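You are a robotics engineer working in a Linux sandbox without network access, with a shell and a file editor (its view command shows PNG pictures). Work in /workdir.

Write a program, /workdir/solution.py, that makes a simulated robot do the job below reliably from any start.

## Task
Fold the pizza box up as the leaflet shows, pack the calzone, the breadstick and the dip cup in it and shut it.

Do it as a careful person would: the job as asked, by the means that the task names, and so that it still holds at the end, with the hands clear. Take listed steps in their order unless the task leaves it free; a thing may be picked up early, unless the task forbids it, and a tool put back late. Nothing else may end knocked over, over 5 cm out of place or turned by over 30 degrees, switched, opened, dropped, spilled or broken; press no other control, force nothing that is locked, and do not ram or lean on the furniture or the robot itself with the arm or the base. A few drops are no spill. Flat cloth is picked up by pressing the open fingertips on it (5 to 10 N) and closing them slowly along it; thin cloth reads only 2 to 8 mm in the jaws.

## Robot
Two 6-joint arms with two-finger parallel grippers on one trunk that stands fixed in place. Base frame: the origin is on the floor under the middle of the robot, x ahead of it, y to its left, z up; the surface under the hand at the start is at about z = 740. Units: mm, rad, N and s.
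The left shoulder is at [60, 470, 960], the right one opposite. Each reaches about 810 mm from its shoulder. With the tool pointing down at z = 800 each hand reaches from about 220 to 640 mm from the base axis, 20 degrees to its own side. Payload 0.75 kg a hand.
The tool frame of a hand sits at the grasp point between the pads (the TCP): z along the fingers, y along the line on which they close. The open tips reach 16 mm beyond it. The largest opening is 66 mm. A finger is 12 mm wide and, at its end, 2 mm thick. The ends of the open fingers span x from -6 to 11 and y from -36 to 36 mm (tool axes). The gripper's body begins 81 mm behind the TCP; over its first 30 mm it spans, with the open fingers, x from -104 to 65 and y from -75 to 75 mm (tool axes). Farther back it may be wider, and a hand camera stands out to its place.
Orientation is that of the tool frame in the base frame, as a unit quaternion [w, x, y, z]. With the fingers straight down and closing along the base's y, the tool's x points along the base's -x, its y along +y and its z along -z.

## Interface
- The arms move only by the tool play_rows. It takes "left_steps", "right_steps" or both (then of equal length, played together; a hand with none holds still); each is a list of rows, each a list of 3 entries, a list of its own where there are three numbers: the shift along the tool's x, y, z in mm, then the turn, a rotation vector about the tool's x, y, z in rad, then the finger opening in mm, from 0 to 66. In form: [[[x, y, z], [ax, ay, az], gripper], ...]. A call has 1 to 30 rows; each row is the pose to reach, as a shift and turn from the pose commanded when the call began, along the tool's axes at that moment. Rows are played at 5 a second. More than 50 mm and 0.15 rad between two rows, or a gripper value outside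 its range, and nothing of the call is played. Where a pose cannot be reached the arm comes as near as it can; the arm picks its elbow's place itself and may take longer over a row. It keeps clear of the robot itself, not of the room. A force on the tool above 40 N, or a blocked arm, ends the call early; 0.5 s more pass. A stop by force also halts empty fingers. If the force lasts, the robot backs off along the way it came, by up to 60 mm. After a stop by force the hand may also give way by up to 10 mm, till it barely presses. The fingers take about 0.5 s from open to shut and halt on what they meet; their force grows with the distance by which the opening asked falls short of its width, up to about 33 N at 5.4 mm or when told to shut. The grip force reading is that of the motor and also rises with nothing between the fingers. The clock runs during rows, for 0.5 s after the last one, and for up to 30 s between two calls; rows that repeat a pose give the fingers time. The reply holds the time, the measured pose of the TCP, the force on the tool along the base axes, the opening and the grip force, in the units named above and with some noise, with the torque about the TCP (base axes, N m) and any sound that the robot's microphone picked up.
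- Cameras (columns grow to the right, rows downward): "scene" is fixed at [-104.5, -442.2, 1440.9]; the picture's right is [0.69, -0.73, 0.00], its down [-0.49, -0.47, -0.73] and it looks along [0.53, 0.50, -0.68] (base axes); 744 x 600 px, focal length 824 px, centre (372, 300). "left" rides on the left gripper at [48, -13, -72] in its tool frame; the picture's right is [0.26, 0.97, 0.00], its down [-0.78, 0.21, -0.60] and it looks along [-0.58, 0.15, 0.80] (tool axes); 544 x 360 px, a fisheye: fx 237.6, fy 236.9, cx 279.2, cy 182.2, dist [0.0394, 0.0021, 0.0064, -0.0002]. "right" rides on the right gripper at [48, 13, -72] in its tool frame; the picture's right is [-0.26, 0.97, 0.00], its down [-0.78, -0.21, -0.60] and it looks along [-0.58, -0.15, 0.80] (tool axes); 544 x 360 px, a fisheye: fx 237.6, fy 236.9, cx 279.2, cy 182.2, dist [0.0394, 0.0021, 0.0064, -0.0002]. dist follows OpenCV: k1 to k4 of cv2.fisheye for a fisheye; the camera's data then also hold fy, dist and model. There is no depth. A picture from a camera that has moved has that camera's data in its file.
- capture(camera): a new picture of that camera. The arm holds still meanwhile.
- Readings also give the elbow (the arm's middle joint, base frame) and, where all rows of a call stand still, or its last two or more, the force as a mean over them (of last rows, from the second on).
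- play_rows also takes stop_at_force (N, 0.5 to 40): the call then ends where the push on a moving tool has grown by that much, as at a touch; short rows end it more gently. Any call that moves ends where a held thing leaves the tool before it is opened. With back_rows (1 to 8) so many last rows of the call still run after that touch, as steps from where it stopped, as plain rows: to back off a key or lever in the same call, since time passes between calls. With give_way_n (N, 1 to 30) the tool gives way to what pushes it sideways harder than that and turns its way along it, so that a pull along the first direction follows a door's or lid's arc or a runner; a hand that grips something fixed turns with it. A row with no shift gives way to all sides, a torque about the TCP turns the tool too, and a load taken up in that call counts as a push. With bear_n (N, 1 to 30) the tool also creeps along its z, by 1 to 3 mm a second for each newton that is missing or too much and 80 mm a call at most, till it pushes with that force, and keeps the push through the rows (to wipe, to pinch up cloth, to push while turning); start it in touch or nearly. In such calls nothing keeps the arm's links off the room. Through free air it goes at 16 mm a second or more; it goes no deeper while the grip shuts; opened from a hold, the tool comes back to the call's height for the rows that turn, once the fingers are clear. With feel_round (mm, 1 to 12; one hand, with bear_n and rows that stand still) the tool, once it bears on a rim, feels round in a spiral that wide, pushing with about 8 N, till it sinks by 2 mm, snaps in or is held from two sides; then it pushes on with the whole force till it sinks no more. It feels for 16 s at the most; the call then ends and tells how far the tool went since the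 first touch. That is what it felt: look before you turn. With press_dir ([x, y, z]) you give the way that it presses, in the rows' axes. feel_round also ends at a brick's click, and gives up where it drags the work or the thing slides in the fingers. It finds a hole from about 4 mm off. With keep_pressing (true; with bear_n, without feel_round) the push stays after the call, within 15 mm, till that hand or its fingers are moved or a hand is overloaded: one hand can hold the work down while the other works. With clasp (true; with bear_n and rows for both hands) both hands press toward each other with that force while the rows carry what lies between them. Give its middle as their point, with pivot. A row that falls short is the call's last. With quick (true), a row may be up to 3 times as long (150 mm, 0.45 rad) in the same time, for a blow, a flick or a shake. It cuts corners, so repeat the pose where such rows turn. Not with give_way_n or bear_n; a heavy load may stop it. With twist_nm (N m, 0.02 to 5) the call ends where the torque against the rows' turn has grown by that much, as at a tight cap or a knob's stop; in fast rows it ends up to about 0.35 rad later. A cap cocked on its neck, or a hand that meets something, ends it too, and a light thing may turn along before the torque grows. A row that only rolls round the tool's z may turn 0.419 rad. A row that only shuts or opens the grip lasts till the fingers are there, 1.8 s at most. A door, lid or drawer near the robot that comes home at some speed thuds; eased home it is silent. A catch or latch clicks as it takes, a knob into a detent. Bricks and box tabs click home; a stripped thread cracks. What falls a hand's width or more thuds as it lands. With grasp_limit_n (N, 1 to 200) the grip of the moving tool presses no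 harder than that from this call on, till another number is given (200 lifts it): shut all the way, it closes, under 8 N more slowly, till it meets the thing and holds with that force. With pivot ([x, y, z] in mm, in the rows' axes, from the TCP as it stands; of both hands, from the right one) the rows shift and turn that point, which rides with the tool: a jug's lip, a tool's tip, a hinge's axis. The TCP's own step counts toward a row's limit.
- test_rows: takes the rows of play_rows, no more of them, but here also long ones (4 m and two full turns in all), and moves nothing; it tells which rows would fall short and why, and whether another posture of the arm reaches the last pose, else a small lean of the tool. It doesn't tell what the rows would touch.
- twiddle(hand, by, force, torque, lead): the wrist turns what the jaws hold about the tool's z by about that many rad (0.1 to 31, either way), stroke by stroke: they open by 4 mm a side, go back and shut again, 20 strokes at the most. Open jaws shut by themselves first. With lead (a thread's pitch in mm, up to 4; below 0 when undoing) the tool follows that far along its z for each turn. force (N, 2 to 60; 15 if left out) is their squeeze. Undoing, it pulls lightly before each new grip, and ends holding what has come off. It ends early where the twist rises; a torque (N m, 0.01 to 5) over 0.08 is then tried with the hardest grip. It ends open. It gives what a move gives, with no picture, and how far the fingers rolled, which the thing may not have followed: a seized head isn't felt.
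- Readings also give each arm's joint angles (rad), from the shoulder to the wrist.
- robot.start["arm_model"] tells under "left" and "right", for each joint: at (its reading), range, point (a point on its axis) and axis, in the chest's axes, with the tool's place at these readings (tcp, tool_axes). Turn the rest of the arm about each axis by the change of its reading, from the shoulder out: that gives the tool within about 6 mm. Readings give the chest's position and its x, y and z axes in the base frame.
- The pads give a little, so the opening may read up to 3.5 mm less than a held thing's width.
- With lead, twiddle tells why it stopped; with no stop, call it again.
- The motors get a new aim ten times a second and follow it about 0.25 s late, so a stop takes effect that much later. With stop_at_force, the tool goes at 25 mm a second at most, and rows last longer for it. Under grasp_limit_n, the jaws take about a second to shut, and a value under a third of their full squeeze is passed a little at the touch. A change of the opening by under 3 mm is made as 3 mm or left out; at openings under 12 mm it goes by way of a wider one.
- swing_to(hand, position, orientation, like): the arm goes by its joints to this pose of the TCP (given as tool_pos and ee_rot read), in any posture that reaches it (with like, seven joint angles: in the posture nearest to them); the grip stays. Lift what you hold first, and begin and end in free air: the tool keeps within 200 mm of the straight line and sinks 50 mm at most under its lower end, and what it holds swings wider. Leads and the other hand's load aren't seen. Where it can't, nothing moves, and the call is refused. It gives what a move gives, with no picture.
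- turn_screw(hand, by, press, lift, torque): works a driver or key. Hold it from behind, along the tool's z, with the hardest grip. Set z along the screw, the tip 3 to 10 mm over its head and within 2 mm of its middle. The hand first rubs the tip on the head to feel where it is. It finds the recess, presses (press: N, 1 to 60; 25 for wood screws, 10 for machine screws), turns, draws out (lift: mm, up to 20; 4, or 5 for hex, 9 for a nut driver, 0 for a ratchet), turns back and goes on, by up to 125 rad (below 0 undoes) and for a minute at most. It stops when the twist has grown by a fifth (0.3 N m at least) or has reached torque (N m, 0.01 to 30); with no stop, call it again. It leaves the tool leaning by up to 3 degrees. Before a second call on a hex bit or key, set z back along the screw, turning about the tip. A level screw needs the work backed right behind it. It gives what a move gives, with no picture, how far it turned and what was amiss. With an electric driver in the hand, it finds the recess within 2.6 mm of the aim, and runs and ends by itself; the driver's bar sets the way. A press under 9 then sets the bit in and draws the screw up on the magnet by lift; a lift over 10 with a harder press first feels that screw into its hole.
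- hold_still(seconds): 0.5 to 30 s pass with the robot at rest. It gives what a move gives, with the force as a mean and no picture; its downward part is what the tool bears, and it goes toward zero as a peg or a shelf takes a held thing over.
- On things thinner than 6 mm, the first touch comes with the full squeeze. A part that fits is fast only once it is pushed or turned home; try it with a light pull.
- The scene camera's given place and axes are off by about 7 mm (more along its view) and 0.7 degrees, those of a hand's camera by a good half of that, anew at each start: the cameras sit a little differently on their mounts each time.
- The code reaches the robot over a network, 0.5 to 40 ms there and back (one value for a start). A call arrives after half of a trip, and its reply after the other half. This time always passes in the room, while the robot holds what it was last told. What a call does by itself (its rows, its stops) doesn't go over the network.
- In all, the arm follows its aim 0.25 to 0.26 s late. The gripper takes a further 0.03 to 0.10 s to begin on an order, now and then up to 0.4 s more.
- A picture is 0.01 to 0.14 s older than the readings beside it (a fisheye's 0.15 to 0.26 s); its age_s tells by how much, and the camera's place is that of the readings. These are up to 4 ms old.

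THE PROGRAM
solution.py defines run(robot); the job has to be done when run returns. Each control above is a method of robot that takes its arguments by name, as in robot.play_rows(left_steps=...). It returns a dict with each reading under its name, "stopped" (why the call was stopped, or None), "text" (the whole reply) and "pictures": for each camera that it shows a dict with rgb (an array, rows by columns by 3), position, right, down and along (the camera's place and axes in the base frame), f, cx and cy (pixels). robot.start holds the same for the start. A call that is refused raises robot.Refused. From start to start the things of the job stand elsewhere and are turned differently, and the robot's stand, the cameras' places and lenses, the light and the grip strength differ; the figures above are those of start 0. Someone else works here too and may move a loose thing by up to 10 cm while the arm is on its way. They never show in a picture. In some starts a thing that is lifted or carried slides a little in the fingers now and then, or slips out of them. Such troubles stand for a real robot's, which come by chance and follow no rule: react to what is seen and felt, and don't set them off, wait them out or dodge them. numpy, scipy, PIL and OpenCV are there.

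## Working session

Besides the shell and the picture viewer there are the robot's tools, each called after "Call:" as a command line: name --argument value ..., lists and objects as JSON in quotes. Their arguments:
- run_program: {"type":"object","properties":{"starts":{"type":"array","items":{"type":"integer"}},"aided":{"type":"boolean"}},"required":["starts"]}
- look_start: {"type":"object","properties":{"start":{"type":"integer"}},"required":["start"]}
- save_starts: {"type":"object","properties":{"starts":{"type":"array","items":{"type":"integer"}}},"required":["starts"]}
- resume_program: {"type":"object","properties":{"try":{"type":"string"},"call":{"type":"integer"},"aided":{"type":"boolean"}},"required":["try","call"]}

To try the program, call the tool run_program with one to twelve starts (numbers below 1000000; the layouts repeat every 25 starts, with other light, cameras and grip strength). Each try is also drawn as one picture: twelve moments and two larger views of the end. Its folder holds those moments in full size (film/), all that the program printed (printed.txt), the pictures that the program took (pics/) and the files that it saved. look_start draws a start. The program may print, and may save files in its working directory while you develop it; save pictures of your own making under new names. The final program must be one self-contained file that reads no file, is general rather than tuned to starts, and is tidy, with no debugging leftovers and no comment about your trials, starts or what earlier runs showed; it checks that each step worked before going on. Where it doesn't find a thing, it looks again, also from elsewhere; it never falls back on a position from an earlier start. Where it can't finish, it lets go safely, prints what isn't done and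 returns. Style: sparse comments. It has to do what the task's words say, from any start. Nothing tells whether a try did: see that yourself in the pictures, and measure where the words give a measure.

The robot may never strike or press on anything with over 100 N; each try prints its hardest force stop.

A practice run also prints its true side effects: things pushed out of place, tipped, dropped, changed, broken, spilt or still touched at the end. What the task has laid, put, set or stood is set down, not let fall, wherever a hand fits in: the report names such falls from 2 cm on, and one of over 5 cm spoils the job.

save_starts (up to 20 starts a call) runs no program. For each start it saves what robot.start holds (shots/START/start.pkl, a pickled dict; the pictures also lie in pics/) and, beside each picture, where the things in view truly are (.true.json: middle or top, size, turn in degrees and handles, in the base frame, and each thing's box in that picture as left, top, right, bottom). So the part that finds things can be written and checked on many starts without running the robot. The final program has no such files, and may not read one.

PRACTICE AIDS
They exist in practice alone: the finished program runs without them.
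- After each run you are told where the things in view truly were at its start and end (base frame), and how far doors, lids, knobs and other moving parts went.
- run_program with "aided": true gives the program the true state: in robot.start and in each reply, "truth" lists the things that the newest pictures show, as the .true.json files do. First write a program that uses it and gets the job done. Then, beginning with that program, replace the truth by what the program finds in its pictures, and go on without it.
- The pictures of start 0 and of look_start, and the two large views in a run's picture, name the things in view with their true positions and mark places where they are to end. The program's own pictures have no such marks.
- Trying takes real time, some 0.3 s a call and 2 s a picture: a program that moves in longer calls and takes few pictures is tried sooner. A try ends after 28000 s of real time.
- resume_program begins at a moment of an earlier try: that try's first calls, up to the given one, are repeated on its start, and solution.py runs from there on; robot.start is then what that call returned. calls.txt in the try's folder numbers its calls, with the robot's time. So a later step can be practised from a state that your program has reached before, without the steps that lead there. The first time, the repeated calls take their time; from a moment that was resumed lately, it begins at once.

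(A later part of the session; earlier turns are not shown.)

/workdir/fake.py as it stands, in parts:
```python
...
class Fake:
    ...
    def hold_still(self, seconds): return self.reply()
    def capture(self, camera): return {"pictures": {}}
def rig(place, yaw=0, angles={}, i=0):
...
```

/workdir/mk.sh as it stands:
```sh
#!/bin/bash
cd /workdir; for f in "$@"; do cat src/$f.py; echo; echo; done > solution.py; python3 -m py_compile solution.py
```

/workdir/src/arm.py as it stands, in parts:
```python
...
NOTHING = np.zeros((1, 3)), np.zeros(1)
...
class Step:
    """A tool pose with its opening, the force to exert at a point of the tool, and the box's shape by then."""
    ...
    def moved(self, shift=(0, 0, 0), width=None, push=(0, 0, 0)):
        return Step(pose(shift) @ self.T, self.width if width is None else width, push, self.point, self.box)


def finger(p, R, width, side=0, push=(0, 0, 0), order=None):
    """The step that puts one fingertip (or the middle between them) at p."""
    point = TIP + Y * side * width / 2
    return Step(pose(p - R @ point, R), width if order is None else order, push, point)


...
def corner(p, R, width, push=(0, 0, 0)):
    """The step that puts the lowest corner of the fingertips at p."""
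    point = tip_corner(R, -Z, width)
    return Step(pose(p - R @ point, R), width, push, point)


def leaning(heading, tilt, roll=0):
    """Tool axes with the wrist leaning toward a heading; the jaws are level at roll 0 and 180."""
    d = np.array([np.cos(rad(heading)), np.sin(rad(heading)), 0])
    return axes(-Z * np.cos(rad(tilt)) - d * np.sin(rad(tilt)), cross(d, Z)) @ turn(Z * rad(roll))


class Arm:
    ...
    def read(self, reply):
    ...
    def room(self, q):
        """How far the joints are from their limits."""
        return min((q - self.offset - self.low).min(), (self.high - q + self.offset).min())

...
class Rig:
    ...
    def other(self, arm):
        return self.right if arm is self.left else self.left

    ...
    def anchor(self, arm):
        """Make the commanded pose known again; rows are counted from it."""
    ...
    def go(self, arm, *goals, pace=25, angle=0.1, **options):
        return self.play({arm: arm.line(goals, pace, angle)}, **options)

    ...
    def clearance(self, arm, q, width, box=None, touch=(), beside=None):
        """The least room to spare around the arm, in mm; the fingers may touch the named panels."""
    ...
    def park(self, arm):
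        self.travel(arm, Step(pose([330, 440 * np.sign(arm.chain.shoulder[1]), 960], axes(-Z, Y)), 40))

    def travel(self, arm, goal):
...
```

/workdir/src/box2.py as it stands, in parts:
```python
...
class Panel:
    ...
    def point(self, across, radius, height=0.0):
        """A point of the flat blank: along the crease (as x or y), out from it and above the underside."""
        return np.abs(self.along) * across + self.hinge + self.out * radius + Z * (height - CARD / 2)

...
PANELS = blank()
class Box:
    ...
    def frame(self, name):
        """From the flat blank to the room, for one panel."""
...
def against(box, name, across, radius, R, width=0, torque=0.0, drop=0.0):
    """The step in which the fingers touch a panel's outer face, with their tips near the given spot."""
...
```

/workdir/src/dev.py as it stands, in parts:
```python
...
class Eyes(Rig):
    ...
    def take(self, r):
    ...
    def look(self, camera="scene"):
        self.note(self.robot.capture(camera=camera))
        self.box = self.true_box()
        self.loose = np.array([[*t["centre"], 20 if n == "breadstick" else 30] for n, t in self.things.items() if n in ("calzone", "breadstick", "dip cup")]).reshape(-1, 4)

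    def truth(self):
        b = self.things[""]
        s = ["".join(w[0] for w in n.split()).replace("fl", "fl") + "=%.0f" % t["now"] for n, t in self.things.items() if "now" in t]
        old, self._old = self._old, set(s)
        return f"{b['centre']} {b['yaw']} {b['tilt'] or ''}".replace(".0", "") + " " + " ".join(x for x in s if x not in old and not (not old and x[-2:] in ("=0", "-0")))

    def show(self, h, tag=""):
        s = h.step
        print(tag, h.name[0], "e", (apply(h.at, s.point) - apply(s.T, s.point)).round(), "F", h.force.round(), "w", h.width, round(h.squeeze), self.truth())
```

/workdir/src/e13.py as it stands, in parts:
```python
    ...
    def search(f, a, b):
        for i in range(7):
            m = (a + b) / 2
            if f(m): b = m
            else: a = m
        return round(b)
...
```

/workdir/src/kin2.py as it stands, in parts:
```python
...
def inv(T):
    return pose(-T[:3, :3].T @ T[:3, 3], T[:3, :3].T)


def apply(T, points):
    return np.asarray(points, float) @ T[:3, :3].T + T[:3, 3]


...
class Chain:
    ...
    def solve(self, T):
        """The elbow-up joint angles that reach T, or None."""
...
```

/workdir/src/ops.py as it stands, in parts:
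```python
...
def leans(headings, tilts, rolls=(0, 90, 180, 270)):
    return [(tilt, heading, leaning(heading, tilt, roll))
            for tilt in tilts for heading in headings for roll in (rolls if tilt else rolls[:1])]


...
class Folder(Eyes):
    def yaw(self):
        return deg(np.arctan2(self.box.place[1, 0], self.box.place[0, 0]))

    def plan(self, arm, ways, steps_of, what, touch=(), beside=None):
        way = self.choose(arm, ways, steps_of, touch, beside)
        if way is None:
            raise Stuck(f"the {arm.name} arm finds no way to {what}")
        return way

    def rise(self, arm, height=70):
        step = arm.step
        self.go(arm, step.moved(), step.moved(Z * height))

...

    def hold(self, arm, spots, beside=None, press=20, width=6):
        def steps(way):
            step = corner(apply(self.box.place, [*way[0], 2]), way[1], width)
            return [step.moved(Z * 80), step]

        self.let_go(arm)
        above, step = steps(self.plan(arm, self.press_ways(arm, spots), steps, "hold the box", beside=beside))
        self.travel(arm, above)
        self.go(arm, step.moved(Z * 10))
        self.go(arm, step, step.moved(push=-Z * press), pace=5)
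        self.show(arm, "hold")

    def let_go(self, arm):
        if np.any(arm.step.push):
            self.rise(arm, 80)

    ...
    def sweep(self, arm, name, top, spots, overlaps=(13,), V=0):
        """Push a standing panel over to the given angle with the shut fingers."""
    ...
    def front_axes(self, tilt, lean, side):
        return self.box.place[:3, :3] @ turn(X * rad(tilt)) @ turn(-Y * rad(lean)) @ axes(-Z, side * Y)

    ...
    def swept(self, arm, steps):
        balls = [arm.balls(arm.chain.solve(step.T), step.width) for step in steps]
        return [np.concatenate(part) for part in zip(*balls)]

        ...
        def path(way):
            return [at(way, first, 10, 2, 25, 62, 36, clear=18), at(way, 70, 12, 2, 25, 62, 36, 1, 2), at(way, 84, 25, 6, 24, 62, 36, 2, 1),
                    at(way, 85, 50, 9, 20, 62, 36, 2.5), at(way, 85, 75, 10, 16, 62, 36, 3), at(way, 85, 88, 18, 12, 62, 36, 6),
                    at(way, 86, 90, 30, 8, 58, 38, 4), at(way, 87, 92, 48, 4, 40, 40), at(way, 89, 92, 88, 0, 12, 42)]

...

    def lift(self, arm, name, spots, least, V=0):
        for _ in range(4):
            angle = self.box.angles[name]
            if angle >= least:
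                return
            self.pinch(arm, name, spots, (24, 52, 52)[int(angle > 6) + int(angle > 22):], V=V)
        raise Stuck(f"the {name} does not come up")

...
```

```bash
cd /workdir && grep -n "49 N" -B4 -A3 runs/062_start0/replies.txt | python3 -c "
import sys,re
for l in sys.stdin:
    g=lambda k:(re.search(k+r': ([^|]*)',l) or [0,''])[1]
    print(l[:4],g('left_tool_pos'),g('left_wrist_force'),g('left_torque'),g('left_width'),g('left_gripper_force'),g('left_joint angles'),'STOP' if '49 N' in l else '')
"; grep "49 N" runs/062_start0/replies.txt | head -1 | cut -c1-400
```

```text
27-t [293.7, 341.5, 759.0]  [0.0, 0.0, 15.7]  [-0.1, 0.23, -0.05]  54.3  0.0  [0.506, 0.272, 0.0, 2.452, -0.007, 0.379, 2.058]  
28-t [297.6, 341.3, 758.9]  [-7.0, 2.4, 21.9]  [0.01, 0.31, -0.05]  43.2  10.6  [0.503, 0.281, 0.0, 2.436, -0.021, 0.394, 2.066]  
29-t [313.6, 346.1, 758.8]  [-5.9, 1.1, 3.8]  [-0.11, -0.18, 0.02]  13.0  0.0  [0.374, 0.476, 0.0, 2.105, 0.145, 0.916, 1.819]  
30-t [312.9, 346.9, 758.2]  [-11.8, 4.3, 21.7]  [-0.14, 0.0, 0.12]  14.6  0.1  [0.37, 0.496, 0.0, 2.082, 0.145, 0.956, 1.813]  
31:t [302.0, 345.7, 766.7]  [-8.5, 2.7, 9.8]  [-0.01, -0.11, -0.07]  54.5  0.1  [0.391, 0.442, 0.0, 2.136, 0.143, 0.935, 1.815]  STOP
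32:t [303.0, 345.5, 766.1]  [3.8, -1.7, -2.2]  [0.06, -0.19, -0.03]  40.8  0.0  [0.389, 0.447, 0.0, 2.133, 0.143, 0.935, 1.819]  STOP
33:t [302.8, 345.5, 766.1]  [2.7, -0.8, -2.9]  [-0.02, -0.18, -0.04]  40.8  0.1  [0.389, 0.447, 0.0, 2.133, 0.143, 0.935, 1.819]  STOP
34:t [297.3, 342.7, 759.1]  [-1.5, -0.8, 17.9]  [-0.1, 0.16, -0.05]  20.0  5.9  [0.497, 0.278, 0.0, 2.442, -0.014, 0.387, 2.063]  STOP
35:t [330.0, 344.1, 749.1]  [-11.7, 1.8, 15.0]  [0.05, -1.05, 0.0]  0.0  0.2  [0.309, 0.824, 0.0, 1.672, 0.192, 1.484, 1.766]  STOP
36:t [330.3, 343.1, 750.8]  [-13.4, 2.6, 23.2]  [0.14, -2.07, 0.03]  3.8  0.0  [0.311, 0.833, 0.0, 1.656, 0.194, 1.51, 1.773]  STOP
37:t [294.7, 342.6, 758.7]  [5.0, -1.4, 8.7]  [0.0, -0.22, 0.05]  56.7  0.3  [0.499, 0.276, 0.0, 2.445, -0.007, 0.391, 2.058]  STOP
38:t [301.7, 342.6, 758.8]  [-6.9, 1.9, 20.7]  [-0.13, -0.02, -0.06]  39.4  7.7  [0.49, 0.284, 0.0, 2.426, -0.017, 0.396, 2.058]  STOP
39:t [326.5, 346.0, 753.5]  [-6.2, 0.3, 5.9]  [-0.05, -0.13, 0.04]  9.5  0.1  [0.304, 0.798, 0.0, 1.703, 0.197, 1.468, 1.759]  STOP
40:t [327.2, 346.4, 753.2]  [-8.6, 2.9, 17.8]  [-0.12, 0.04, 0.1]  11.1  0.1  [0.3, 0.82, 0.0, 1.677, 0.197, 1.504, 1.756]  STOP
41:t [286.7, 342.0, 759.0]  [-4.9, -0.6, 20.2]  [-0.03, -0.29, 0.07]  55.1  0.0  [0.517, 0.269, 0.0, 2.457, -0.009, 0.401, 2.075]  STOP
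42:t [294.9, 342.6, 834.4]  [-0.2, 0.5, -6.5]  [-0.04, -0.16, -0.04]  56.4  0.0  [0.506, 0.01, 0.0, 2.412, -0.019, 0.686, 2.07]  STOP
43:t [302.6, 341.4, 828.8]  [-5.1, 2.8, 1.8]  [0.03, 0.2, 0.1]  56.4  0.1  [0.497, 0.047, 0.0, 2.391, -0.021, 0.668, 2.065]  STOP
44:t [302.4, 342.0, 764.4]  [-2.3, -0.2, 3.8]  [0.12, 0.11, -0.07]  56.4  0.1  [0.48, 0.278, 0.0, 2.4, 0.017, 0.464, 2.011]  STOP
45:t [302.9, 341.9, 759.7]  [-5.1, 1.5, 18.4]  [-0.06, -0.65, 0.03]  56.2  0.1  [0.478, 0.295, 0.0, 2.398, 0.026, 0.445, 2.002]  STOP
46:t [299.8, 339.7, 759.8]  [0.6, -0.4, 20.6]  [0.13, 0.93, 0.06]  56.4  0.1  [0.538, 0.253, 0.0, 2.501, -0.213, 0.258, 2.288]  STOP
47:t [301.0, 340.8, 757.5]  [-2.4, 1.4, 19.1]  [-0.01, 0.28, -0.05]  55.9  0.1  [0.508, 0.276, 0.0, 2.459, -0.07, 0.326, 2.122]  STOP
48:t [303.3, 340.6, 757.6]  [-11.3, 2.3, 22.6]  [-0.1, -0.59, -0.06]  54.0  6.9  [0.51, 0.281, 0.0, 2.447, -0.084, 0.342, 2.136]  STOP
49:t [314.3, 343.4, 765.6]  [-11.4, 2.7, 24.7]  [-0.04, -0.29, -0.01]  51.3  11.8  [0.379, 0.466, 0.0, 2.089, 0.145, 0.953, 1.824]  STOP
50:t [313.1, 343.2, 766.6]  [5.4, -2.5, 13.0]  [0.06, -0.1, -0.07]  54.3  0.1  [0.379, 0.463, 0.0, 2.094, 0.15, 0.953, 1.82]  STOP
51:t [303.0, 340.1, 758.0]  [4.6, -2.0, 11.8]  [0.07, -0.25, 0.06]  55.4  0.1  [0.51, 0.281, 0.0, 2.449, -0.073, 0.34, 2.129]  STOP
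52:t [303.8, 340.1, 757.7]  [-13.9, 3.5, 22.0]  [-0.07, -0.56, 0.04]  52.1  9.3  [0.508, 0.281, 0.0, 2.447, -0.079, 0.337, 2.133]  STOP
53:t [327.0, 343.7, 765.3]  [-12.6, 2.5, 23.1]  [0.0, 0.11, 0.01]  40.2  8.8  [0.307, 0.791, 0.0, 1.684, 0.199, 1.527, 1.765]  STOP
54:t [326.6, 343.9, 765.4]  [-6.8, 1.1, 17.9]  [-0.21, -0.08, 0.02]  42.4  0.1  [0.307, 0.794, 0.0, 1.679, 0.201, 1.536, 1.754]  STOP
55:t [299.1, 340.7, 758.0]  [-1.0, -0.8, 16.9]  [0.05, -0.31, 0.08]  55.9  0.0  [0.513, 0.278, 0.0, 2.454, -0.065, 0.349, 2.119]  STOP
56:t [314.7, 340.3, 758.8]  [-1.3, -0.3, 11.7]  [0.04, -0.12, 0.14]  27.3  4.5  [0.476, 0.302, 0.0, 2.389, -0.019, 0.403, 2.046]  STOP
57:t [338.9, 343.7, 750.5]  [-11.2, 2.2, 13.8]  [-0.2, -1.12, -0.09]  3.8  18.1  [0.304, 0.836, 0.0, 1.634, 0.188, 1.508, 1.754]  STOP
58:t [338.7, 343.6, 751.6]  [-12.1, 3.9, 21.5]  [-0.24, -0.96, 0.09]  7.8  0.2  [0.302, 0.848, 0.0, 1.616, 0.192, 1.536, 1.751]  STOP
59:t [301.7, 341.1, 759.0]  [1.6, -1.3, 14.7]  [0.07, -0.25, 0.11]  55.9  0.1  [0.49, 0.288, 0.0, 2.419, -0.005, 0.408, 2.047]  STOP
60:t [302.7, 341.2, 833.8]  [0.0, -0.1, -5.7]  [-0.04, -0.13, -0.04]  56.4  0.1  [0.496, 0.035, 0.0, 2.381, -0.017, 0.698, 2.056]  STOP
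61:t [515.0, 326.2, 828.2]  [-9.2, 3.5, 0.5]  [-0.13, -0.12, 0.02]  56.4  0.0  [0.361, 0.595, 0.0, 1.496, -0.154, 1.063, -1.169]  STOP
62:t [516.1, 327.3, 765.5]  [0.8, -0.7, 3.2]  [0.03, 0.23, 0.06]  56.4  0.1  [0.361, 0.698, 0.0, 1.552, -0.18, 0.874, -1.129]  STOP
63:t [516.2, 327.3, 760.2]  [1.4, 0.5, 17.8]  [0.11, 0.64, 0.02]  56.4  0.2  [0.361, 0.707, 0.0, 1.555, -0.185, 0.857, -1.126]  STOP
64:t [518.9, 327.8, 758.5]  [-6.5, 2.6, 16.0]  [0.0, -0.57, -0.04]  56.2  0.1  [0.34, 0.796, 0.0, 1.381, -0.112, 1.082, -1.215]  STOP
65:t [517.7, 327.2, 757.2]  [5.4, -2.0, 14.4]  [0.06, -0.04, 0.11]  55.9  0.1  [0.349, 0.761, 0.0, 1.456, -0.138, 0.983, -1.169]  STOP
66:t [512.9, 327.1, 757.4]  [11.3, -1.9, 15.9]  [0.07, 0.6, 0.05]  45.6  8.8  [0.353, 0.747, 0.0, 1.485, -0.138, 0.965, -1.169]  STOP
67:t [498.0, 322.9, 767.5]  [10.8, -3.3, 12.4]  [0.09, 0.32, 0.09]  40.2  11.3  [0.433, 0.545, 0.0, 1.946, -0.761, 0.374, -0.471]  STOP
68:t [497.8, 323.2, 768.0]  [-2.7, 1.5, 9.9]  [0.0, 0.07, -0.1]  43.5  0.2  [0.431, 0.541, 0.0, 1.946, -0.744, 0.372, -0.497]  STOP
69:t [515.4, 326.7, 757.2]  [-8.8, 2.3, 17.2]  [0.02, -0.2, -0.11]  56.7  0.4  [0.353, 0.752, 0.0, 1.475, -0.138, 0.967, -1.183]  STOP
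70:t [509.8, 326.7, 757.2]  [-0.8, 1.4, 18.0]  [-0.07, -0.04, -0.01]  41.3  3.9  [0.354, 0.747, 0.0, 1.487, -0.133, 0.974, -1.176]  STOP
71:t [475.7, 322.9, 764.3]  [-0.9, 1.3, 28.5]  [0.18, 0.28, 0.09]  39.4  11.4  [0.548, 0.585, 0.0, 2.244, -2.288, 0.646, 1.197]  STOP
72:t [476.4, 322.9, 765.6]  [-7.7, 0.3, 16.3]  [0.13, 0.12, 0.15]  42.1  0.0  [0.545, 0.579, 0.0, 2.244, -2.29, 0.641, 1.19]  STOP
73:t [515.6, 323.4, 757.2]  [-7.7, 1.6, 16.7]  [-0.03, -0.39, -0.14]  56.4  0.0  [0.358, 0.756, 0.0, 1.468, -0.138, 0.97, -1.182]  STOP
74:t [503.2, 324.6, 758.4]  [2.1, 0.3, 19.5]  [-0.09, 0.37, 0.06]  37.0  8.9  [0.37, 0.707, 0.0, 1.562, -0.157, 0.899, -1.134]  STOP
75:t [472.1, 320.2, 762.6]  [-4.3, 1.0, 32.2]  [-0.21, 0.37, -0.12]  33.8  11.1  [0.557, 0.586, 0.0, 2.251, -2.295, 0.649, 1.22]  STOP
76:t [472.7, 320.3, 763.6]  [-9.2, 1.3, 15.7]  [0.19, -0.05, 0.06]  37.0  0.1  [0.557, 0.586, 0.0, 2.251, -2.292, 0.654, 1.208]  STOP
77:t [512.5, 321.0, 759.0]  [-5.3, 0.5, 15.7]  [0.0, 0.37, -0.01]  55.9  0.1  [0.37, 0.723, 0.0, 1.529, -0.157, 0.899, -1.15]  STOP
78:t [515.5, 326.8, 832.6]  [-0.1, 0.3, -6.2]  [0.02, -0.19, -0.05]  56.2  0.2  [0.358, 0.588, 0.0, 1.489, -0.147, 1.077, -1.176]  STOP
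79:t [509.7, 328.6, 828.1]  [10.6, -4.0, -3.4]  [0.0, 0.18, 0.02]  56.2  0.0  [0.358, 0.579, 0.0, 1.525, -0.147, 1.052, -1.157]  STOP
80:t [508.5, 329.3, 765.3]  [1.5, 0.0, 3.3]  [0.04, 0.16, 0.04]  56.2  0.0  [0.363, 0.681, 0.0, 1.59, -0.183, 0.857, -1.11]  STOP
81:t [508.5, 329.2, 759.9]  [1.6, -0.1, 18.4]  [0.1, 0.74, 0.03]  56.2  0.1  [0.363, 0.689, 0.0, 1.592, -0.187, 0.843, -1.107]  STOP
82:t [511.5, 329.8, 758.6]  [-6.2, 1.8, 16.7]  [0.03, -0.6, -0.03]  55.9  0.0  [0.34, 0.777, 0.0, 1.421, -0.106, 1.065, -1.194]  STOP
83:t [510.2, 329.2, 757.3]  [8.7, -3.2, 13.6]  [0.08, 0.69, 0.13]  56.2  0.1  [0.349, 0.737, 0.0, 1.506, -0.138, 0.949, -1.154]  STOP
84:t [496.7, 329.1, 758.3]  [3.7, 0.0, 21.6]  [0.07, 0.56, -0.01]  35.1  4.7  [0.367, 0.689, 0.0, 1.597, -0.161, 0.885, -1.115]  STOP
85:t [458.9, 325.3, 750.5]  [2.1, -2.1, 16.3]  [0.32, 0.08, 0.6]  2.2  16.7  [0.571, 0.607, 0.0, 2.274, -2.267, 0.66, 1.239]  STOP
86:t [460.2, 325.6, 751.6]  [2.5, -0.2, 30.1]  [-0.87, 4.74, -0.38]  6.2  0.0  [0.572, 0.613, 0.0, 2.278, -2.286, 0.686, 1.258]  STOP
87:t [509.1, 326.1, 758.9]  [-4.4, 1.8, 16.5]  [0.01, 0.3, -0.1]  55.9  0.0  [0.363, 0.709, 0.0, 1.557, -0.162, 0.883, -1.133]  STOP
88:t [509.4, 328.1, 831.7]  [0.3, -0.4, -5.7]  [-0.11, -0.11, -0.01]  55.9  0.1  [0.36, 0.571, 0.0, 1.524, -0.147, 1.058, -1.155]  STOP
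t: 452.6 | left_tool_pos: [302.0, 345.7, 766.7] | left_ee_rot: [-0.127, -0.681, 0.707, 0.143] | left_wrist_force: [-8.5, 2.7, 9.8] | left_torque: [-0.01, -0.11, -0.07] | left_width: 54.5 | left_gripper_force: 0.1 | left_joint angles: [0.391, 0.442, 0.0, 2.136, 0.143, 0.935, 1.815] | right_tool_pos: [328.2, -439.1, 962.7] | right_ee_rot: [0.004, 0.013, 1.0, 0.011] | right_wrist_force: [2.2, -0.5, 0
```

```bash
cd /workdir
cat > src/e28.py <<'E'
KNOWN = {"near side":90,"far side":90,"near back ear":87,"far back ear":84,"near front ear":90,"far front ear":90, "front": 90, "top": 90, "inner": 90, "flap": 39, "near wing": 69, "far wing": 71}
def run(robot):
    g = Folder(robot); L, R = g.left, g.right
    g.known = KNOWN
    g.look(); g.truth()
    g.anchor(R); g.anchor(L)
    g.hold(R, [(0, (0, 30)), (0.2, (0, 0))], width=50)
    for name in ("near wing", "far wing"):
        g.sweep(L, name, 176, [(0, 235)], (10,), V=1)
E
./mk.sh kin2 arm box2 dev ops e28
```

```text
(no output)
```

Call:
resume_program --try "runs/062_start0" --call 304 --aided true

```text
start 0: the program ran to its end; ended at 602 s after 31 calls; force stops 1, the hardest at 49 N; side effects: wp box is still touched; picture: runs/063_start0/film.png
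truly, at the start (base frame, mm): pizza box middle [416.0, 110.0, 741.0], turned 11.0 degrees; calzone middle [398.0, -261.0, 761.0], turned -55.0 degrees; pizza box inside top [416.0, 111.0, 743.0], turned 11.0 degrees; breadstick middle [474.0, -222.0, 760.0], turned -68.0 degrees; dip cup middle [545.0, -185.0, 762.0], turned -52.0 degrees; pizza box left side middle [306.0, 88.0, 741.0], turned to 0.0 degrees (shut 90.0, open 0.0); pizza box left front ear middle [329.0, -27.0, 741.0], turned to -0.0 degrees (shut 90.0, open 0.0); pizza box front wall middle [439.0, -5.0, 741.0], turned to -0.0 degrees (shut 90.0, open 0.0); pizza box wall top middle [445.0, -34.0, 741.0], turned to -0.0 degrees (shut 90.0, open 0.0); serving board middle [474.0, -222.0, 745.0], turned -62.0 degrees; pizza box left back ear middle [284.0, 202.0, 741.0], turned to 0.0 degrees (shut 90.0, open 0.0); pizza box inner wall middle [450.0, -62.0, 741.0], turned to 0.0 degrees (shut 90.0, open 0.0); pizza box back wall middle [394.0, 225.0, 741.0], turned to -0.0 degrees (shut 90.0, open 0.0); pizza box right side middle [526.0, 132.0, 741.0], turned to 0.0 degrees (shut 90.0, open 0.0); pizza box right front ear middle [549.0, 16.0, 741.0], turned to -0.0 degrees (shut 90.0, open 0.0); pizza box right back ear middle [503.0, 246.0, 741.0], turned to 0.0 degrees (shut 90.0, open 0.0)
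truly, at the end (base frame, mm): pizza box middle [398.0, 93.0, 741.0], turned -1.0 degrees; calzone middle [398.0, -261.0, 761.0], turned -55.0 degrees; pizza box inside top [398.0, 95.0, 743.0], turned -1.0 degrees; breadstick middle [474.0, -222.0, 760.0], turned -68.0 degrees; dip cup middle [545.0, -185.0, 762.0], turned -52.0 degrees; pizza box left back ear middle [341.0, 183.0, 767.0], turned to 86.8 degrees (shut 90.0, open 0.0); pizza box right back ear middle [458.0, 184.0, 767.0], turned to 83.7 degrees (shut 90.0, open 0.0); pizza box back wall middle [400.0, 210.0, 741.0], turned to 0.0 degrees (shut 90.0, open 0.0); pizza box left side middle [312.0, 94.0, 767.0], turned to 89.5 degrees (shut 90.0, open 0.0); pizza box right side middle [485.0, 92.0, 767.0], turned to 89.2 degrees (shut 90.0, open 0.0); pizza box right lid wing middle [481.0, 325.0, 761.0], turned to 94.0 degrees (shut 90.0, open 0.0); pizza box inner wall middle [398.0, 8.0, 767.0], turned to 88.9 degrees (shut 90.0, open 0.0); pizza box front wall middle [398.0, 1.0, 767.0], turned to 89.4 degrees (shut 90.0, open 0.0); pizza box wall top middle [398.0, 5.0, 793.0], turned to 90.3 degrees (shut 90.0, open 0.0); pizza box lid middle [401.0, 322.0, 741.0], turned to -0.0 degrees (shut 90.0, open 0.0); pizza box lid flap middle [402.0, 425.0, 755.0], turned to 38.5 degrees (shut 90.0, open 0.0)
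truly, parts that move: pizza box left side turns from 90 (shut) to 0 (open) degrees: 0 at the start, 0 to 89.5 on the way, 89.5 at the end; pizza box left front ear turns from 90 (shut) to 0 (open) degrees: -0 at the start, -0 to 89.6 on the way, 89.6 at the end; pizza box front wall turns from 90 (shut) to 0 (open) degrees: -0 at the start, -0 to 89.4 on the way, 89.4 at the end; pizza box wall top turns from 90 (shut) to 0 (open) degrees: -0 at the start, -0 to 90.3 on the way, 90.3 at the end; pizza box left back ear turns from 90 (shut) to 0 (open) degrees: 0 at the start, 0 to 86.8 on the way, 86.8 at the end; pizza box inner wall turns from 90 (shut) to 0 (open) degrees: 0 at the start, 0 to 88.9 on the way, 88.9 at the end; pizza box back wall turns from 90 (shut) to 0 (open) degrees: -0 at the start, -0.1 to -0 on the way, 0 at the end; pizza box right side turns from 90 (shut) to 0 (open) degrees: 0 at the start, 0 to 89.2 on the way, 89.2 at the end
hold r e [-2.  0. -1.] F [ 0.  2. 20.] w 50.2 0 [399, 93, 741] -1  l=-0 bw=0 wt=90 iw=89 fw=89
sw l e [-0.  0.  0.] F [ 1. -1.  4.] w 0.0 0 [399, 93, 741] -1  
sw l e [-2. -0. -0.] F [-6.  2.  3.] w 0.0 0 [399, 93, 741] -1  llw=76
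sw l e [ 2. -0. -0.] F [-5.  2.  0.] w 0.0 0 [399, 93, 741] -1  llw=80
sw l e [ 8. -1.  4.] F [-8.  4.  3.] w 0.0 0 [399, 93, 741] -1  llw=105
sw l e [12.  0.  5.] F [-6.  1.  4.] w 0.0 0 [399, 93, 741] -1  lf=38 llw=120
sw l e [10.  0.  2.] F [-7.  1.  6.] w 0.0 1 [399, 93, 741] -1  llw=132
sw l e [8. 0. 0.] F [-5.  0.  6.] w 0.0 0 [399, 93, 741] -1  bw=-0 llw=146
sw l e [ 7.  0. -1.] F [-1.  0.  8.] w 0.0 0 [399, 93, 741] -1  llw=162
sw l e [1. 2. 2.] F [-8.  5. 27.] w 0.0 0 [399, 93, 741] -1  l=0 llw=172
near wing (235, 10) [ 0.  0. -1.] l e [1. 2. 2.] F [-8.  5. 27.] w 0.0 0 [399, 93, 741] -1  
end l e [-0. -0.  0.] F [ 1. -0. -6.] w 0.0 0 [399, 93, 741] -1  l=-0 bw=0 llw=88 lfe=90
sw l e [0. 0. 0.] F [ 1. -1.  3.] w 0.0 0 [399, 93, 741] -1  
sw l e [ 1.  0. -1.] F [12. -4. -5.] w 0.0 0 [399, 93, 741] -1  
sw l e [-3. -3. -1.] F [ 8. -3. -4.] w 0.0 0 [399, 93, 741] -1  
sw l e [-7. -3. -4.] F [11. -3. -2.] w 0.0 0 [399, 93, 741] -1  rlw=91
sw l e [-12.  -3.  -9.] F [13. -3. -2.] w 0.0 0 [399, 93, 741] -1  rlw=123
sw l e [-15.  -2. -12.] F [13. -3. -2.] w 0.0 0 [398, 93, 741] -1  rlw=146
sw l e [-15.  -1. -13.] F [11. -3. -2.] w 0.0 0 [398, 93, 741] -1  rlw=164
sw l e [-12.  -0.  -9.] F [ 6. -1. 12.] w 0.0 0 [398, 93, 741] -1  rlw=172 l=0 bw=-0
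sw l e [-6. -0.  1.] F [-4.  0. 31.] w 0.0 0 [398, 93, 741] -1  
far wing (235, 10) [ 0.  0. -1.] l e [-6. -0.  1.] F [-4.  0. 31.] w 0.0 0 [398, 93, 741] -1  
end l e [-1. -1. -0.] F [ 3. -1. -6.] w 0.0 0 [398, 93, 741] -1  rlw=94 l=-0 bw=0
```

```bash
cd /workdir
python3 - <<'E'
s=open('src/ops.py').read()
s=s.replace('''    def hold(self, arm, spots, beside=None, press=20, width=6):
        def steps(way):
            step = corner(apply(self.box.place, [*way[0], 2]), way[1], width)
            return [step.moved(Z * 80), step]

        self.let_go(arm)
        above, step = steps(''','''    def hold(self, arm, spots, beside=None, press=20, width=6, later=()):
        def steps(way):
            step = corner(apply(self.box.place, [*way[0], 2]), way[1], width)
            return [step.moved(Z * 80), step] + [Step(step.T, width, box=box) for box in later]

        self.let_go(arm)
        above, step, *_ = steps(''')
s=s.replace('''    def lift(self, arm, name''','''    def raise_back(self, arm, V=0):
        """Get under the flap and push the back wall upright, and the lid over far enough to break its crease."""
        box, flap = self.box, self.box.angles["flap"]

        def at(way, back, lid=0, bend=15, clear=0):
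            heading, roll = way
            bent = box.bent({"back": back, "lid": lid, "flap": flap + bend})
            R = leaning(self.yaw() + heading, np.interp(back + lid, [0, 60, 130], [46, 46, 25]), roll)
            drop = np.interp(back, [0, 30], [14, 0])
            step = against(bent, "flap", 0, 22, R, drop=drop)
            return step.moved(clear * box.place[:3, 1])

        def steps(way):
            start, end = at(way, 0, 0, 0, 14), at(way, 36, 12, 0, 30)
            return [start.moved(Z * 60), start, at(way, 0), at(way, 45), at(way, 90), at(way, 90, 40), end, end.moved(Z * 50)]

        ways = [(abs(heading - 90) / 60, (heading, roll)) for heading in (90, 105, 120) for roll in (0, 180, 90, 270)]
        way = self.plan(arm, ways, steps, "raise the back wall", ["flap", "lid"], NOTHING)
        keys = steps(way)
        self.hold(self.other(arm), [(0, (0, -25)), (0.2, (0, -40))], self.swept(arm, keys), later=[keys[5].box])
        self.travel(arm, keys[0])
        self.go(arm, keys[1], pace=15)
        up = [at(way, 0, bend=8)] + [at(way, a) for a in np.linspace(3, 90, 9)] + [at(way, 90, a) for a in (14, 28, 42)]
        down = [at(way, b, l, 5) for b, l in ((78, 34), (66, 27), (54, 20), (42, 14))]
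        for part in ([[p] for p in up + down] if V else [up + down]):
            self.go(arm, *part, pace=15); self.show(arm, "back")
        self.go(arm, *keys[-2:])
        self.look(); self.show(arm, f"back {way}")

    def lift(self, arm, name''')
open('src/ops.py','w').write(s)
E
cat > src/e29.py <<'E'
KNOWN = {"near side":90,"far side":90,"near back ear":87,"far back ear":84,"near front ear":90,"far front ear":90, "front": 90, "top": 90, "inner": 90, "flap": 39, "near wing": 88, "far wing": 94}
def run(robot):
    g = Folder(robot); L, R = g.left, g.right
    g.known = KNOWN
    g.look(); g.truth()
    g.anchor(R); g.anchor(L); g.rise(R, 80)
    g.raise_back(L, V=1)
    g.rise(R, 80)
E
./mk.sh kin2 arm box2 dev ops e29 && cat > a_.py <<'E'
from fake import *
K={"near side":90,"far side":90,"near back ear":87,"far back ear":84,"near front ear":90,"far front ear":90, "front": 90, "top": 90, "inner": 90, "flap": 39, "near wing": 88, "far wing": 94}
S,g=rig((398,93),0,K); L,R=g.left,g.right
g.raise_back(L)
E
time python3 a_.py
```

```text
Traceback (most recent call last):
  File "/workdir/a_.py", line 4, in <module>
    g.raise_back(L)
    ~~~~~~~~~~~~^^^
  File "/workdir/solution.py", line 938, in raise_back
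    self.hold(self.other(arm), [(0, (0, -25)), (0.2, (0, -40))], self.swept(arm, keys), later=[keys[5].box])
    ~~~~~~~~~^^^^^^^^^^^^^^^^^^^^^^^^^^^^^^^^^^^^^^^^^^^^^^^^^^^^^^^^^^^^^^^^^^^^^^^^^^^^^^^^^^^^^^^^^^^^^^^
  File "/workdir/solution.py", line 651, in hold
    above, step, *_ = steps(self.plan(arm, self.press_ways(arm, spots), steps, "hold the box", beside=beside))
                            ~~~~~~~~~^^^^^^^^^^^^^^^^^^^^^^^^^^^^^^^^^^^^^^^^^^^^^^^^^^^^^^^^^^^^^^^^^^^^^^^^
  File "/workdir/solution.py", line 633, in plan
    raise Stuck(f"the {arm.name} arm finds no way to {what}")
sol.Stuck: the right arm finds no way to hold the box

real	0m0.541s
user	0m0.608s
sys	0m0.050s
```

```bash
cd /workdir && cat > a_.py <<'E'
from fake import *
K={"near side":90,"far side":90,"near back ear":87,"far back ear":84,"near front ear":90,"far front ear":90, "front": 90, "top": 90, "inner": 90, "flap": 39, "near wing": 88, "far wing": 94}
S,g=rig((398,93),0,K); L,R=g.left,g.right
for lid in (20,30,40):
  b=g.box.bent({"back":90,"lid":lid,"flap":54})
  for y in (-10,-25,-40):
    best=[]
    for tilt,h,Rm in S.leans(-90+np.arange(-45,46,15),(20,26,32,38,44,50)):
        st=S.corner(S.apply(b.place,[0,y,2]),Rm,6); q=R.chain.solve(st.T)
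        if q is None or R.room(q)<0.03: continue
        best.append((round(g.clearance(R,q,6,b,(),S.NOTHING)),tilt,int(h),round(R.room(q),2)))
    print(lid,y,sorted(best)[::-1][:4])
E
time python3 a_.py
```

```text
20 -10 [(14, 32, -90, np.float64(0.19)), (14, 20, -90, np.float64(0.06)), (13, 26, -90, np.float64(0.14)), (12, 20, -105, np.float64(0.11))]
20 -25 [(23, 20, -90, np.float64(0.13)), (19, 20, -75, np.float64(0.05)), (19, 20, -105, np.float64(0.17)), (15, 26, -90, np.float64(0.19))]
20 -40 [(11, 20, -90, np.float64(0.19)), (8, 20, -75, np.float64(0.13)), (8, 20, -105, np.float64(0.23)), (7, 26, -90, np.float64(0.23))]
30 -10 [(14, 32, -90, np.float64(0.19)), (13, 26, -90, np.float64(0.14)), (10, 32, -75, np.float64(0.09)), (10, 32, -105, np.float64(0.24))]
30 -25 [(16, 20, -90, np.float64(0.13)), (15, 26, -90, np.float64(0.19)), (13, 20, -75, np.float64(0.05)), (13, 20, -105, np.float64(0.17))]
30 -40 [(11, 20, -90, np.float64(0.19)), (8, 20, -75, np.float64(0.13)), (8, 20, -105, np.float64(0.23)), (7, 26, -90, np.float64(0.23))]
40 -10 [(9, 38, -90, np.float64(0.22)), (8, 38, -75, np.float64(0.12)), (8, 38, -105, np.float64(0.2)), (7, 32, -90, np.float64(0.19))]
40 -25 [(8, 32, -90, np.float64(0.23)), (5, 32, -75, np.float64(0.15)), (5, 32, -105, np.float64(0.28)), (2, 26, -90, np.float64(0.19))]
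40 -40 [(4, 26, -90, np.float64(0.24)), (2, 26, -75, np.float64(0.17)), (2, 26, -105, np.float64(0.28)), (1, 26, -60, np.float64(0.06))]
real	0m0.658s
user	0m0.781s
sys	0m0.043s
```

```bash
cd /workdir && python3 - <<'E'
s=open('src/ops.py').read()
s=s.replace('''            return [step.moved(Z * 80), step] + [Step(step.T, width, box=box) for box in later]''','''            return [step.moved(Z * 40 - 55 * way[1][:, 2]), step] + [Step(step.T, width, box=box) for box in later]''')
s=s.replace("[46, 46, 25]","[46, 46, 35]").replace("at(way, 90, 40), end","at(way, 90, 32), end").replace("for a in (14, 28, 42)]","for a in (12, 24, 34)]").replace("((78, 34), (66, 27), (54, 20), (42, 14))","((78, 28), (66, 22), (54, 16), (42, 11))")
s=s.replace("[(0, (0, -25)), (0.2, (0, -40))], self.swept","[(0, (0, -25)), (0.2, (0, -10))], self.swept")
open('src/ops.py','w').write(s)
E
./mk.sh kin2 arm box2 dev ops e29 && cat > a_.py <<'E'
from fake import *
K={"near side":90,"far side":90,"near back ear":87,"far back ear":84,"near front ear":90,"far front ear":90, "front": 90, "top": 90, "inner": 90, "flap": 39, "near wing": 88, "far wing": 94}
S,g=rig((398,93),0,K); L,R=g.left,g.right
g.raise_back(L)
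E
time python3 a_.py
```

```text
back (90, 270)
real	0m0.460s
user	0m0.628s
sys	0m0.032s
```

Call:
resume_program --try "runs/063_start0" --call 335 --aided true

```text
start 0: the program ran to its end; ended at 650 s after 30 calls; force stops 0; side effects: none; picture: runs/064_start0/film.png
truly, at the start (base frame, mm): pizza box middle [416.0, 110.0, 741.0], turned 11.0 degrees; calzone middle [398.0, -261.0, 761.0], turned -55.0 degrees; pizza box inside top [416.0, 111.0, 743.0], turned 11.0 degrees; breadstick middle [474.0, -222.0, 760.0], turned -68.0 degrees; dip cup middle [545.0, -185.0, 762.0], turned -52.0 degrees; pizza box left side middle [306.0, 88.0, 741.0], turned to 0.0 degrees (shut 90.0, open 0.0); pizza box left front ear middle [329.0, -27.0, 741.0], turned to -0.0 degrees (shut 90.0, open 0.0); pizza box front wall middle [439.0, -5.0, 741.0], turned to -0.0 degrees (shut 90.0, open 0.0); pizza box wall top middle [445.0, -34.0, 741.0], turned to -0.0 degrees (shut 90.0, open 0.0); serving board middle [474.0, -222.0, 745.0], turned -62.0 degrees; pizza box left back ear middle [284.0, 202.0, 741.0], turned to 0.0 degrees (shut 90.0, open 0.0); pizza box inner wall middle [450.0, -62.0, 741.0], turned to 0.0 degrees (shut 90.0, open 0.0); pizza box back wall middle [394.0, 225.0, 741.0], turned to -0.0 degrees (shut 90.0, open 0.0); pizza box right side middle [526.0, 132.0, 741.0], turned to 0.0 degrees (shut 90.0, open 0.0); pizza box right front ear middle [549.0, 16.0, 741.0], turned to -0.0 degrees (shut 90.0, open 0.0); pizza box right back ear middle [503.0, 246.0, 741.0], turned to 0.0 degrees (shut 90.0, open 0.0)
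truly, at the end (base frame, mm): pizza box middle [399.0, 94.0, 741.0], turned -1.0 degrees; calzone middle [398.0, -261.0, 761.0], turned -55.0 degrees; pizza box inside top [399.0, 95.0, 743.0], turned -1.0 degrees; breadstick middle [474.0, -222.0, 760.0], turned -68.0 degrees; dip cup middle [545.0, -185.0, 762.0], turned -52.0 degrees; pizza box wall top middle [398.0, 5.0, 793.0], turned to 90.3 degrees (shut 90.0, open 0.0); pizza box lid flap middle [401.0, 342.0, 923.0], turned to 39.1 degrees (shut 90.0, open 0.0); pizza box inner wall middle [398.0, 9.0, 767.0], turned to 88.9 degrees (shut 90.0, open 0.0); pizza box front wall middle [398.0, 2.0, 767.0], turned to 89.4 degrees (shut 90.0, open 0.0); pizza box left side middle [312.0, 94.0, 767.0], turned to 89.5 degrees (shut 90.0, open 0.0); pizza box right side middle [486.0, 93.0, 767.0], turned to 89.2 degrees (shut 90.0, open 0.0); pizza box left back ear middle [341.0, 183.0, 767.0], turned to 88.1 degrees (shut 90.0, open 0.0); pizza box right back ear middle [458.0, 184.0, 767.0], turned to 84.9 degrees (shut 90.0, open 0.0); pizza box back wall middle [400.0, 206.0, 757.0], turned to 37.1 degrees (shut 90.0, open 0.0); pizza box lid middle [401.0, 283.0, 837.0], turned to 11.2 degrees (shut 90.0, open 0.0); pizza box right lid wing middle [481.0, 270.0, 853.0], turned to 94.0 degrees (shut 90.0, open 0.0)
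truly, parts that move: pizza box left side turns from 90 (shut) to 0 (open) degrees: 0 at the start, 0 to 89.5 on the way, 89.5 at the end; pizza box left front ear turns from 90 (shut) to 0 (open) degrees: -0 at the start, -0 to -0 on the way, -0 at the end; pizza box front wall turns from 90 (shut) to 0 (open) degrees: -0 at the start, -0 to 89.4 on the way, 89.4 at the end; pizza box wall top turns from 90 (shut) to 0 (open) degrees: -0 at the start, -0 to 90.3 on the way, 90.3 at the end; pizza box left back ear turns from 90 (shut) to 0 (open) degrees: 0 at the start, 0 to 90 on the way, 88.1 at the end; pizza box inner wall turns from 90 (shut) to 0 (open) degrees: 0 at the start, 0 to 88.9 on the way, 88.9 at the end; pizza box back wall turns from 90 (shut) to 0 (open) degrees: -0 at the start, -0 to 90.5 on the way, 37.1 at the end; pizza box right side turns from 90 (shut) to 0 (open) degrees: 0 at the start, 0 to 89.2 on the way, 89.2 at the end
hold r e [-0. -1. -2.] F [-1.  0. 20.] w 7.0 0 [399, 93, 741] -1  
back l e [-0.  3. -1.] F [ 6.  4. -7.] w 0.0 0 [399, 93, 741] -1  lf=45 llw=88
back l e [-0.  3. -0.] F [ 6.  4. -6.] w 0.0 0 [399, 93, 741] -1  l=2 lf=56
back l e [-0.  1. -2.] F [ 7.  2. -7.] w 0.0 0 [399, 93, 741] -1  l=7 lf=51
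back l e [ 1.  1. -1.] F [ 5.  1. -6.] w 0.0 0 [399, 93, 741] -1  l=13 lf=44
back l e [ 0.  1. -2.] F [ 0.  0. -6.] w 0.0 0 [399, 93, 741] -1  bw=25 l=14
back l e [ 1.  2. -0.] F [ 1.  0. -6.] w 0.0 0 [399, 93, 741] -1  rbe=85 bw=36
back l e [ 1.  1. -1.] F [ 0.  1. -4.] w 0.0 0 [399, 93, 741] -1  rbe=86 bw=46
back l e [ 1.  1. -0.] F [ 1.  1. -4.] w 0.0 0 [399, 93, 741] -1  rbe=87 bw=58
back l e [ 0.  2. -0.] F [-7.  4. -1.] w 0.0 0 [399, 93, 741] -1  lbe=88 rbe=88 bw=69 l=13 lf=46
back l e [ 1.  1. -0.] F [-7.  3. -1.] w 0.0 0 [399, 93, 741] -1  lbe=89 rbe=89 bw=81 l=12 lf=45
back l e [1. 1. 1.] F [-6.  4.  0.] w 0.0 0 [399, 93, 741] -1  lbe=90 rbe=90 bw=90
back l e [2. 1. 1.] F [-6.  5.  1.] w 0.0 0 [399, 93, 741] -1  l=24 lf=46
back l e [2. 1. 1.] F [-6.  6.  1.] w 0.0 0 [399, 93, 741] -1  l=34
back l e [-1. -0.  1.] F [ 9. -5. -1.] w 0.0 0 [399, 93, 741] -1  lbe=89 rbe=89 bw=82 l=23 lf=42
back l e [ 0. -1.  1.] F [ 6. -2. -2.] w 0.0 0 [399, 93, 741] -1  lbe=88 rbe=88 bw=68 l=20
back l e [1. 0. 0.] F [ 9. -2. -1.] w 0.0 0 [399, 93, 741] -1  rbe=87 bw=54 l=16 lf=40
back l e [ 0. -1.  1.] F [ 1. -0.  3.] w 0.0 0 [399, 93, 741] -1  rbe=86 bw=42 l=12
back (90, 270) l e [ 0. -0. -0.] F [ 0. -0. -4.] w 0.0 0 [399, 93, 741] -1  rbe=85 bw=37 l=11 lf=39
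```

```bash
cd /workdir
python3 - <<'E'
s=open('src/ops.py').read()
s=s.replace('''    def lift(self, arm, name''','''    def on_front(self, arm, press, beside=None, later=()):
        """Press on the front wall's top."""
        def steps(way):
            step = corner(apply(self.box.place, [0, -87, 53]), way, 30)
            return [step.moved(Z * 25 - 50 * way[:, 2]), step] + [Step(step.T, 30, box=box) for box in later]

        ways = [(abs(tilt - 40) / 60, leaning(self.yaw() - 90, tilt, roll)) for tilt in (20, 30, 40, 48) for roll in (0, 180)]
        above, step, *_ = steps(self.plan(arm, ways, steps, "press the front wall", ["top", "inner", "front"], beside))
        self.travel(arm, above)
        self.go(arm, step.moved(Z * 8))
        self.go(arm, step, step.moved(push=-Z * press), pace=5)
        return above

    def shut(self, V=0):
        """The left hand brings the lid over and backs the box; the right tucks the flap in and presses the lid home."""
        L, R, box = self.left, self.right, self.box
        back, lid, flap = (box.angles[name] for name in ("back", "lid", "flap"))

        def behind(side, back, lid, radius, clear=0, force=0):
            bent = box.bent({"back": back, "lid": lid})
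            F = bent.frame("lid")
            step = finger(apply(F, PANELS["lid"].point(0, radius, -clear)), self.front_axes(-42, 0, side), 64, -side, F[:3, 2] * force)
            step.box = bent
            return step

        def over(side):
            return [behind(side, back, lid, 160, 30), behind(side, back + 8, lid, 155, 6), behind(side, 70, lid + 4, 125, 2, 1),
                    behind(side, 89, lid + 10, 70, 2, 2), behind(side, 90, 35, 52, 1, 3), behind(side, 90, 50, 49, 1, 3), behind(side, 90, 64, 47, 1, 3)]

        def tucking(side, lid, flap, clear=0, force=0):
            bent = box.bent({"back": 90, "lid": lid, "flap": flap})
            F = bent.frame("flap")
            spot = apply(F, PANELS["flap"].point(0, 25, -clear - 1))
            step = finger(spot, self.front_axes(45, 0, side), 0, push=F[:3, 2] * force)
            step.box = bent
            return step

        def tuck(side):
            return [tucking(side, 64, flap, 45), tucking(side, 64, flap, 4), tucking(side, 66, flap + 20, 0, 2), tucking(side, 67, 85, 0, 4),
                    tucking(side, 68, 108, 0, 4), tucking(side, 74, 108, 0, 4), tucking(side, 80, 104, 0, 4)]

        sides = [(0, 1), (0, -1)]
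        touch = ["lid", "flap", "back", "top", "inner", "front"]
        left = self.plan(L, sides, over, "bring the lid over", touch, NOTHING)
        right = self.plan(R, sides, tuck, "tuck the flap in", touch, self.swept(L, over(left)[-1:]))
        away = self.on_front(R, 12, later=[over(left)[-1].box])
        start, *path = over(left)
        self.travel(L, start)
        for part in ([[p] for p in path] if V else [path]):
            self.go(L, *part, pace=12); self.show(L, "over")
        self.box = path[-1].box
        self.go(R, R.step.moved(), R.step.moved(Z * 6 - 40 * R.step.T[:3, 2]), away.moved(-30 * box.place[:3, 1]))
        start, *path = tuck(right)
        self.travel(R, start)
        self.look("right"); self.look(); self.box = path[0].box
        for part in ([[p] for p in path] if V else [path]):
            self.go(R, *part, pace=8); self.show(R, "tuck")
        self.robot.capture(camera="scene")
        self.go(L, behind(left, 90, 81, 47, 0, 4), pace=5); self.show(L, "keep")
        self.go(R, R.step.moved(-25 * box.place[:3, 1] + Z * 10)); self.show(R, "off")
        self.go(L, behind(left, 90, 89, 47, 0, 8), pace=4); self.show(L, "down")
        top = finger(apply(box.place, [0, -62, 55]), self.front_axes(40, 0, right), 0)
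        self.go(R, R.step.moved(Z * 35), top.moved(Z * 25))
        self.go(R, top, top.moved(push=-Z * 12), pace=5); self.show(R, "home")
        self.go(L, L.step.moved(), L.step.moved(Z * 15 + 15 * box.place[:3, 1]), L.step.moved(Z * 70 + 15 * box.place[:3, 1])); self.show(R, "L off")
        self.go(R, top, top.moved(Z * 15), top.moved(Z * 90), pace=8); self.show(R, "R off")
        self.look(); self.show(R, "shut")

    def lift(self, arm, name''')
open('src/ops.py','w').write(s)
E
cat > src/e30.py <<'E'
KNOWN = {"near side":90,"far side":90,"near back ear":87,"far back ear":84,"near front ear":90,"far front ear":90, "front": 90, "top": 90, "inner": 90, "flap": 39, "near wing": 88, "far wing": 94, "back": 37, "lid": 11}
def run(robot):
    g = Folder(robot); L, R = g.left, g.right
    g.known = KNOWN
    g.look(); g.truth()
    g.anchor(R); g.anchor(L)
    g.shut(V=1)
    g.take(robot.hold_still(seconds=5)); g.look(); g.show(R)
E
./mk.sh kin2 arm box2 dev ops e30 && cat > a_.py <<'E'
from fake import *
K={"near side":90,"far side":90,"near back ear":87,"far back ear":84,"near front ear":90,"far front ear":90, "front": 90, "top": 90, "inner": 90, "flap": 39, "near wing": 88, "far wing": 94, "back": 37, "lid": 11}
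S,g=rig((398,93),0,K); L,R=g.left,g.right
g.park(L); g.park(R)
def show(h,tag): 
    s=h.step; print(tag, S.apply(S.inv(g.box.place)@s.T, S.TIP+np.outer([1,-1],S.Y*s.width/2)).round().tolist(), round(h.room(h.aim),2))
g.show=show
g.shut(V=1)
E
time python3 a_.py
```

```text
over [[-0.0, 268.0, 119.0], [0.0, 221.0, 162.0]] 0.84
over [[-0.0, 171.0, 131.0], [0.0, 123.0, 174.0]] 0.7
over [[-0.0, 119.0, 77.0], [0.0, 72.0, 120.0]] 0.54
over [[-0.0, 111.0, 54.0], [0.0, 64.0, 97.0]] 0.5
over [[-0.0, 103.0, 43.0], [0.0, 56.0, 86.0]] 0.48
over [[-0.0, 98.0, 33.0], [0.0, 50.0, 76.0]] 0.47
tuck [[0.0, -90.0, 130.0], [0.0, -90.0, 130.0]] 0.47
tuck [[0.0, -89.0, 111.0], [0.0, -89.0, 111.0]] 0.45
tuck [[0.0, -82.0, 100.0], [0.0, -82.0, 100.0]] 0.43
tuck [[0.0, -74.0, 93.0], [0.0, -74.0, 93.0]] 0.43
tuck [[0.0, -77.0, 76.0], [0.0, -77.0, 76.0]] 0.41
tuck [[0.0, -80.0, 58.0], [0.0, -80.0, 58.0]] 0.39
keep [[-0.0, 93.0, 19.0], [0.0, 45.0, 62.0]] 0.45
off [[0.0, -105.0, 68.0], [0.0, -105.0, 68.0]] 0.41
down [[-0.0, 92.0, 12.0], [0.0, 45.0, 55.0]] 0.45
home [[0.0, -62.0, 55.0], [0.0, -62.0, 55.0]] 0.41
L off [[0.0, -62.0, 55.0], [0.0, -62.0, 55.0]] 0.41
R off [[0.0, -62.0, 145.0], [0.0, -62.0, 145.0]] 0.55
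shut [[0.0, -62.0, 145.0], [0.0, -62.0, 145.0]] 0.55
real	0m0.568s
user	0m0.647s
sys	0m0.060s
```

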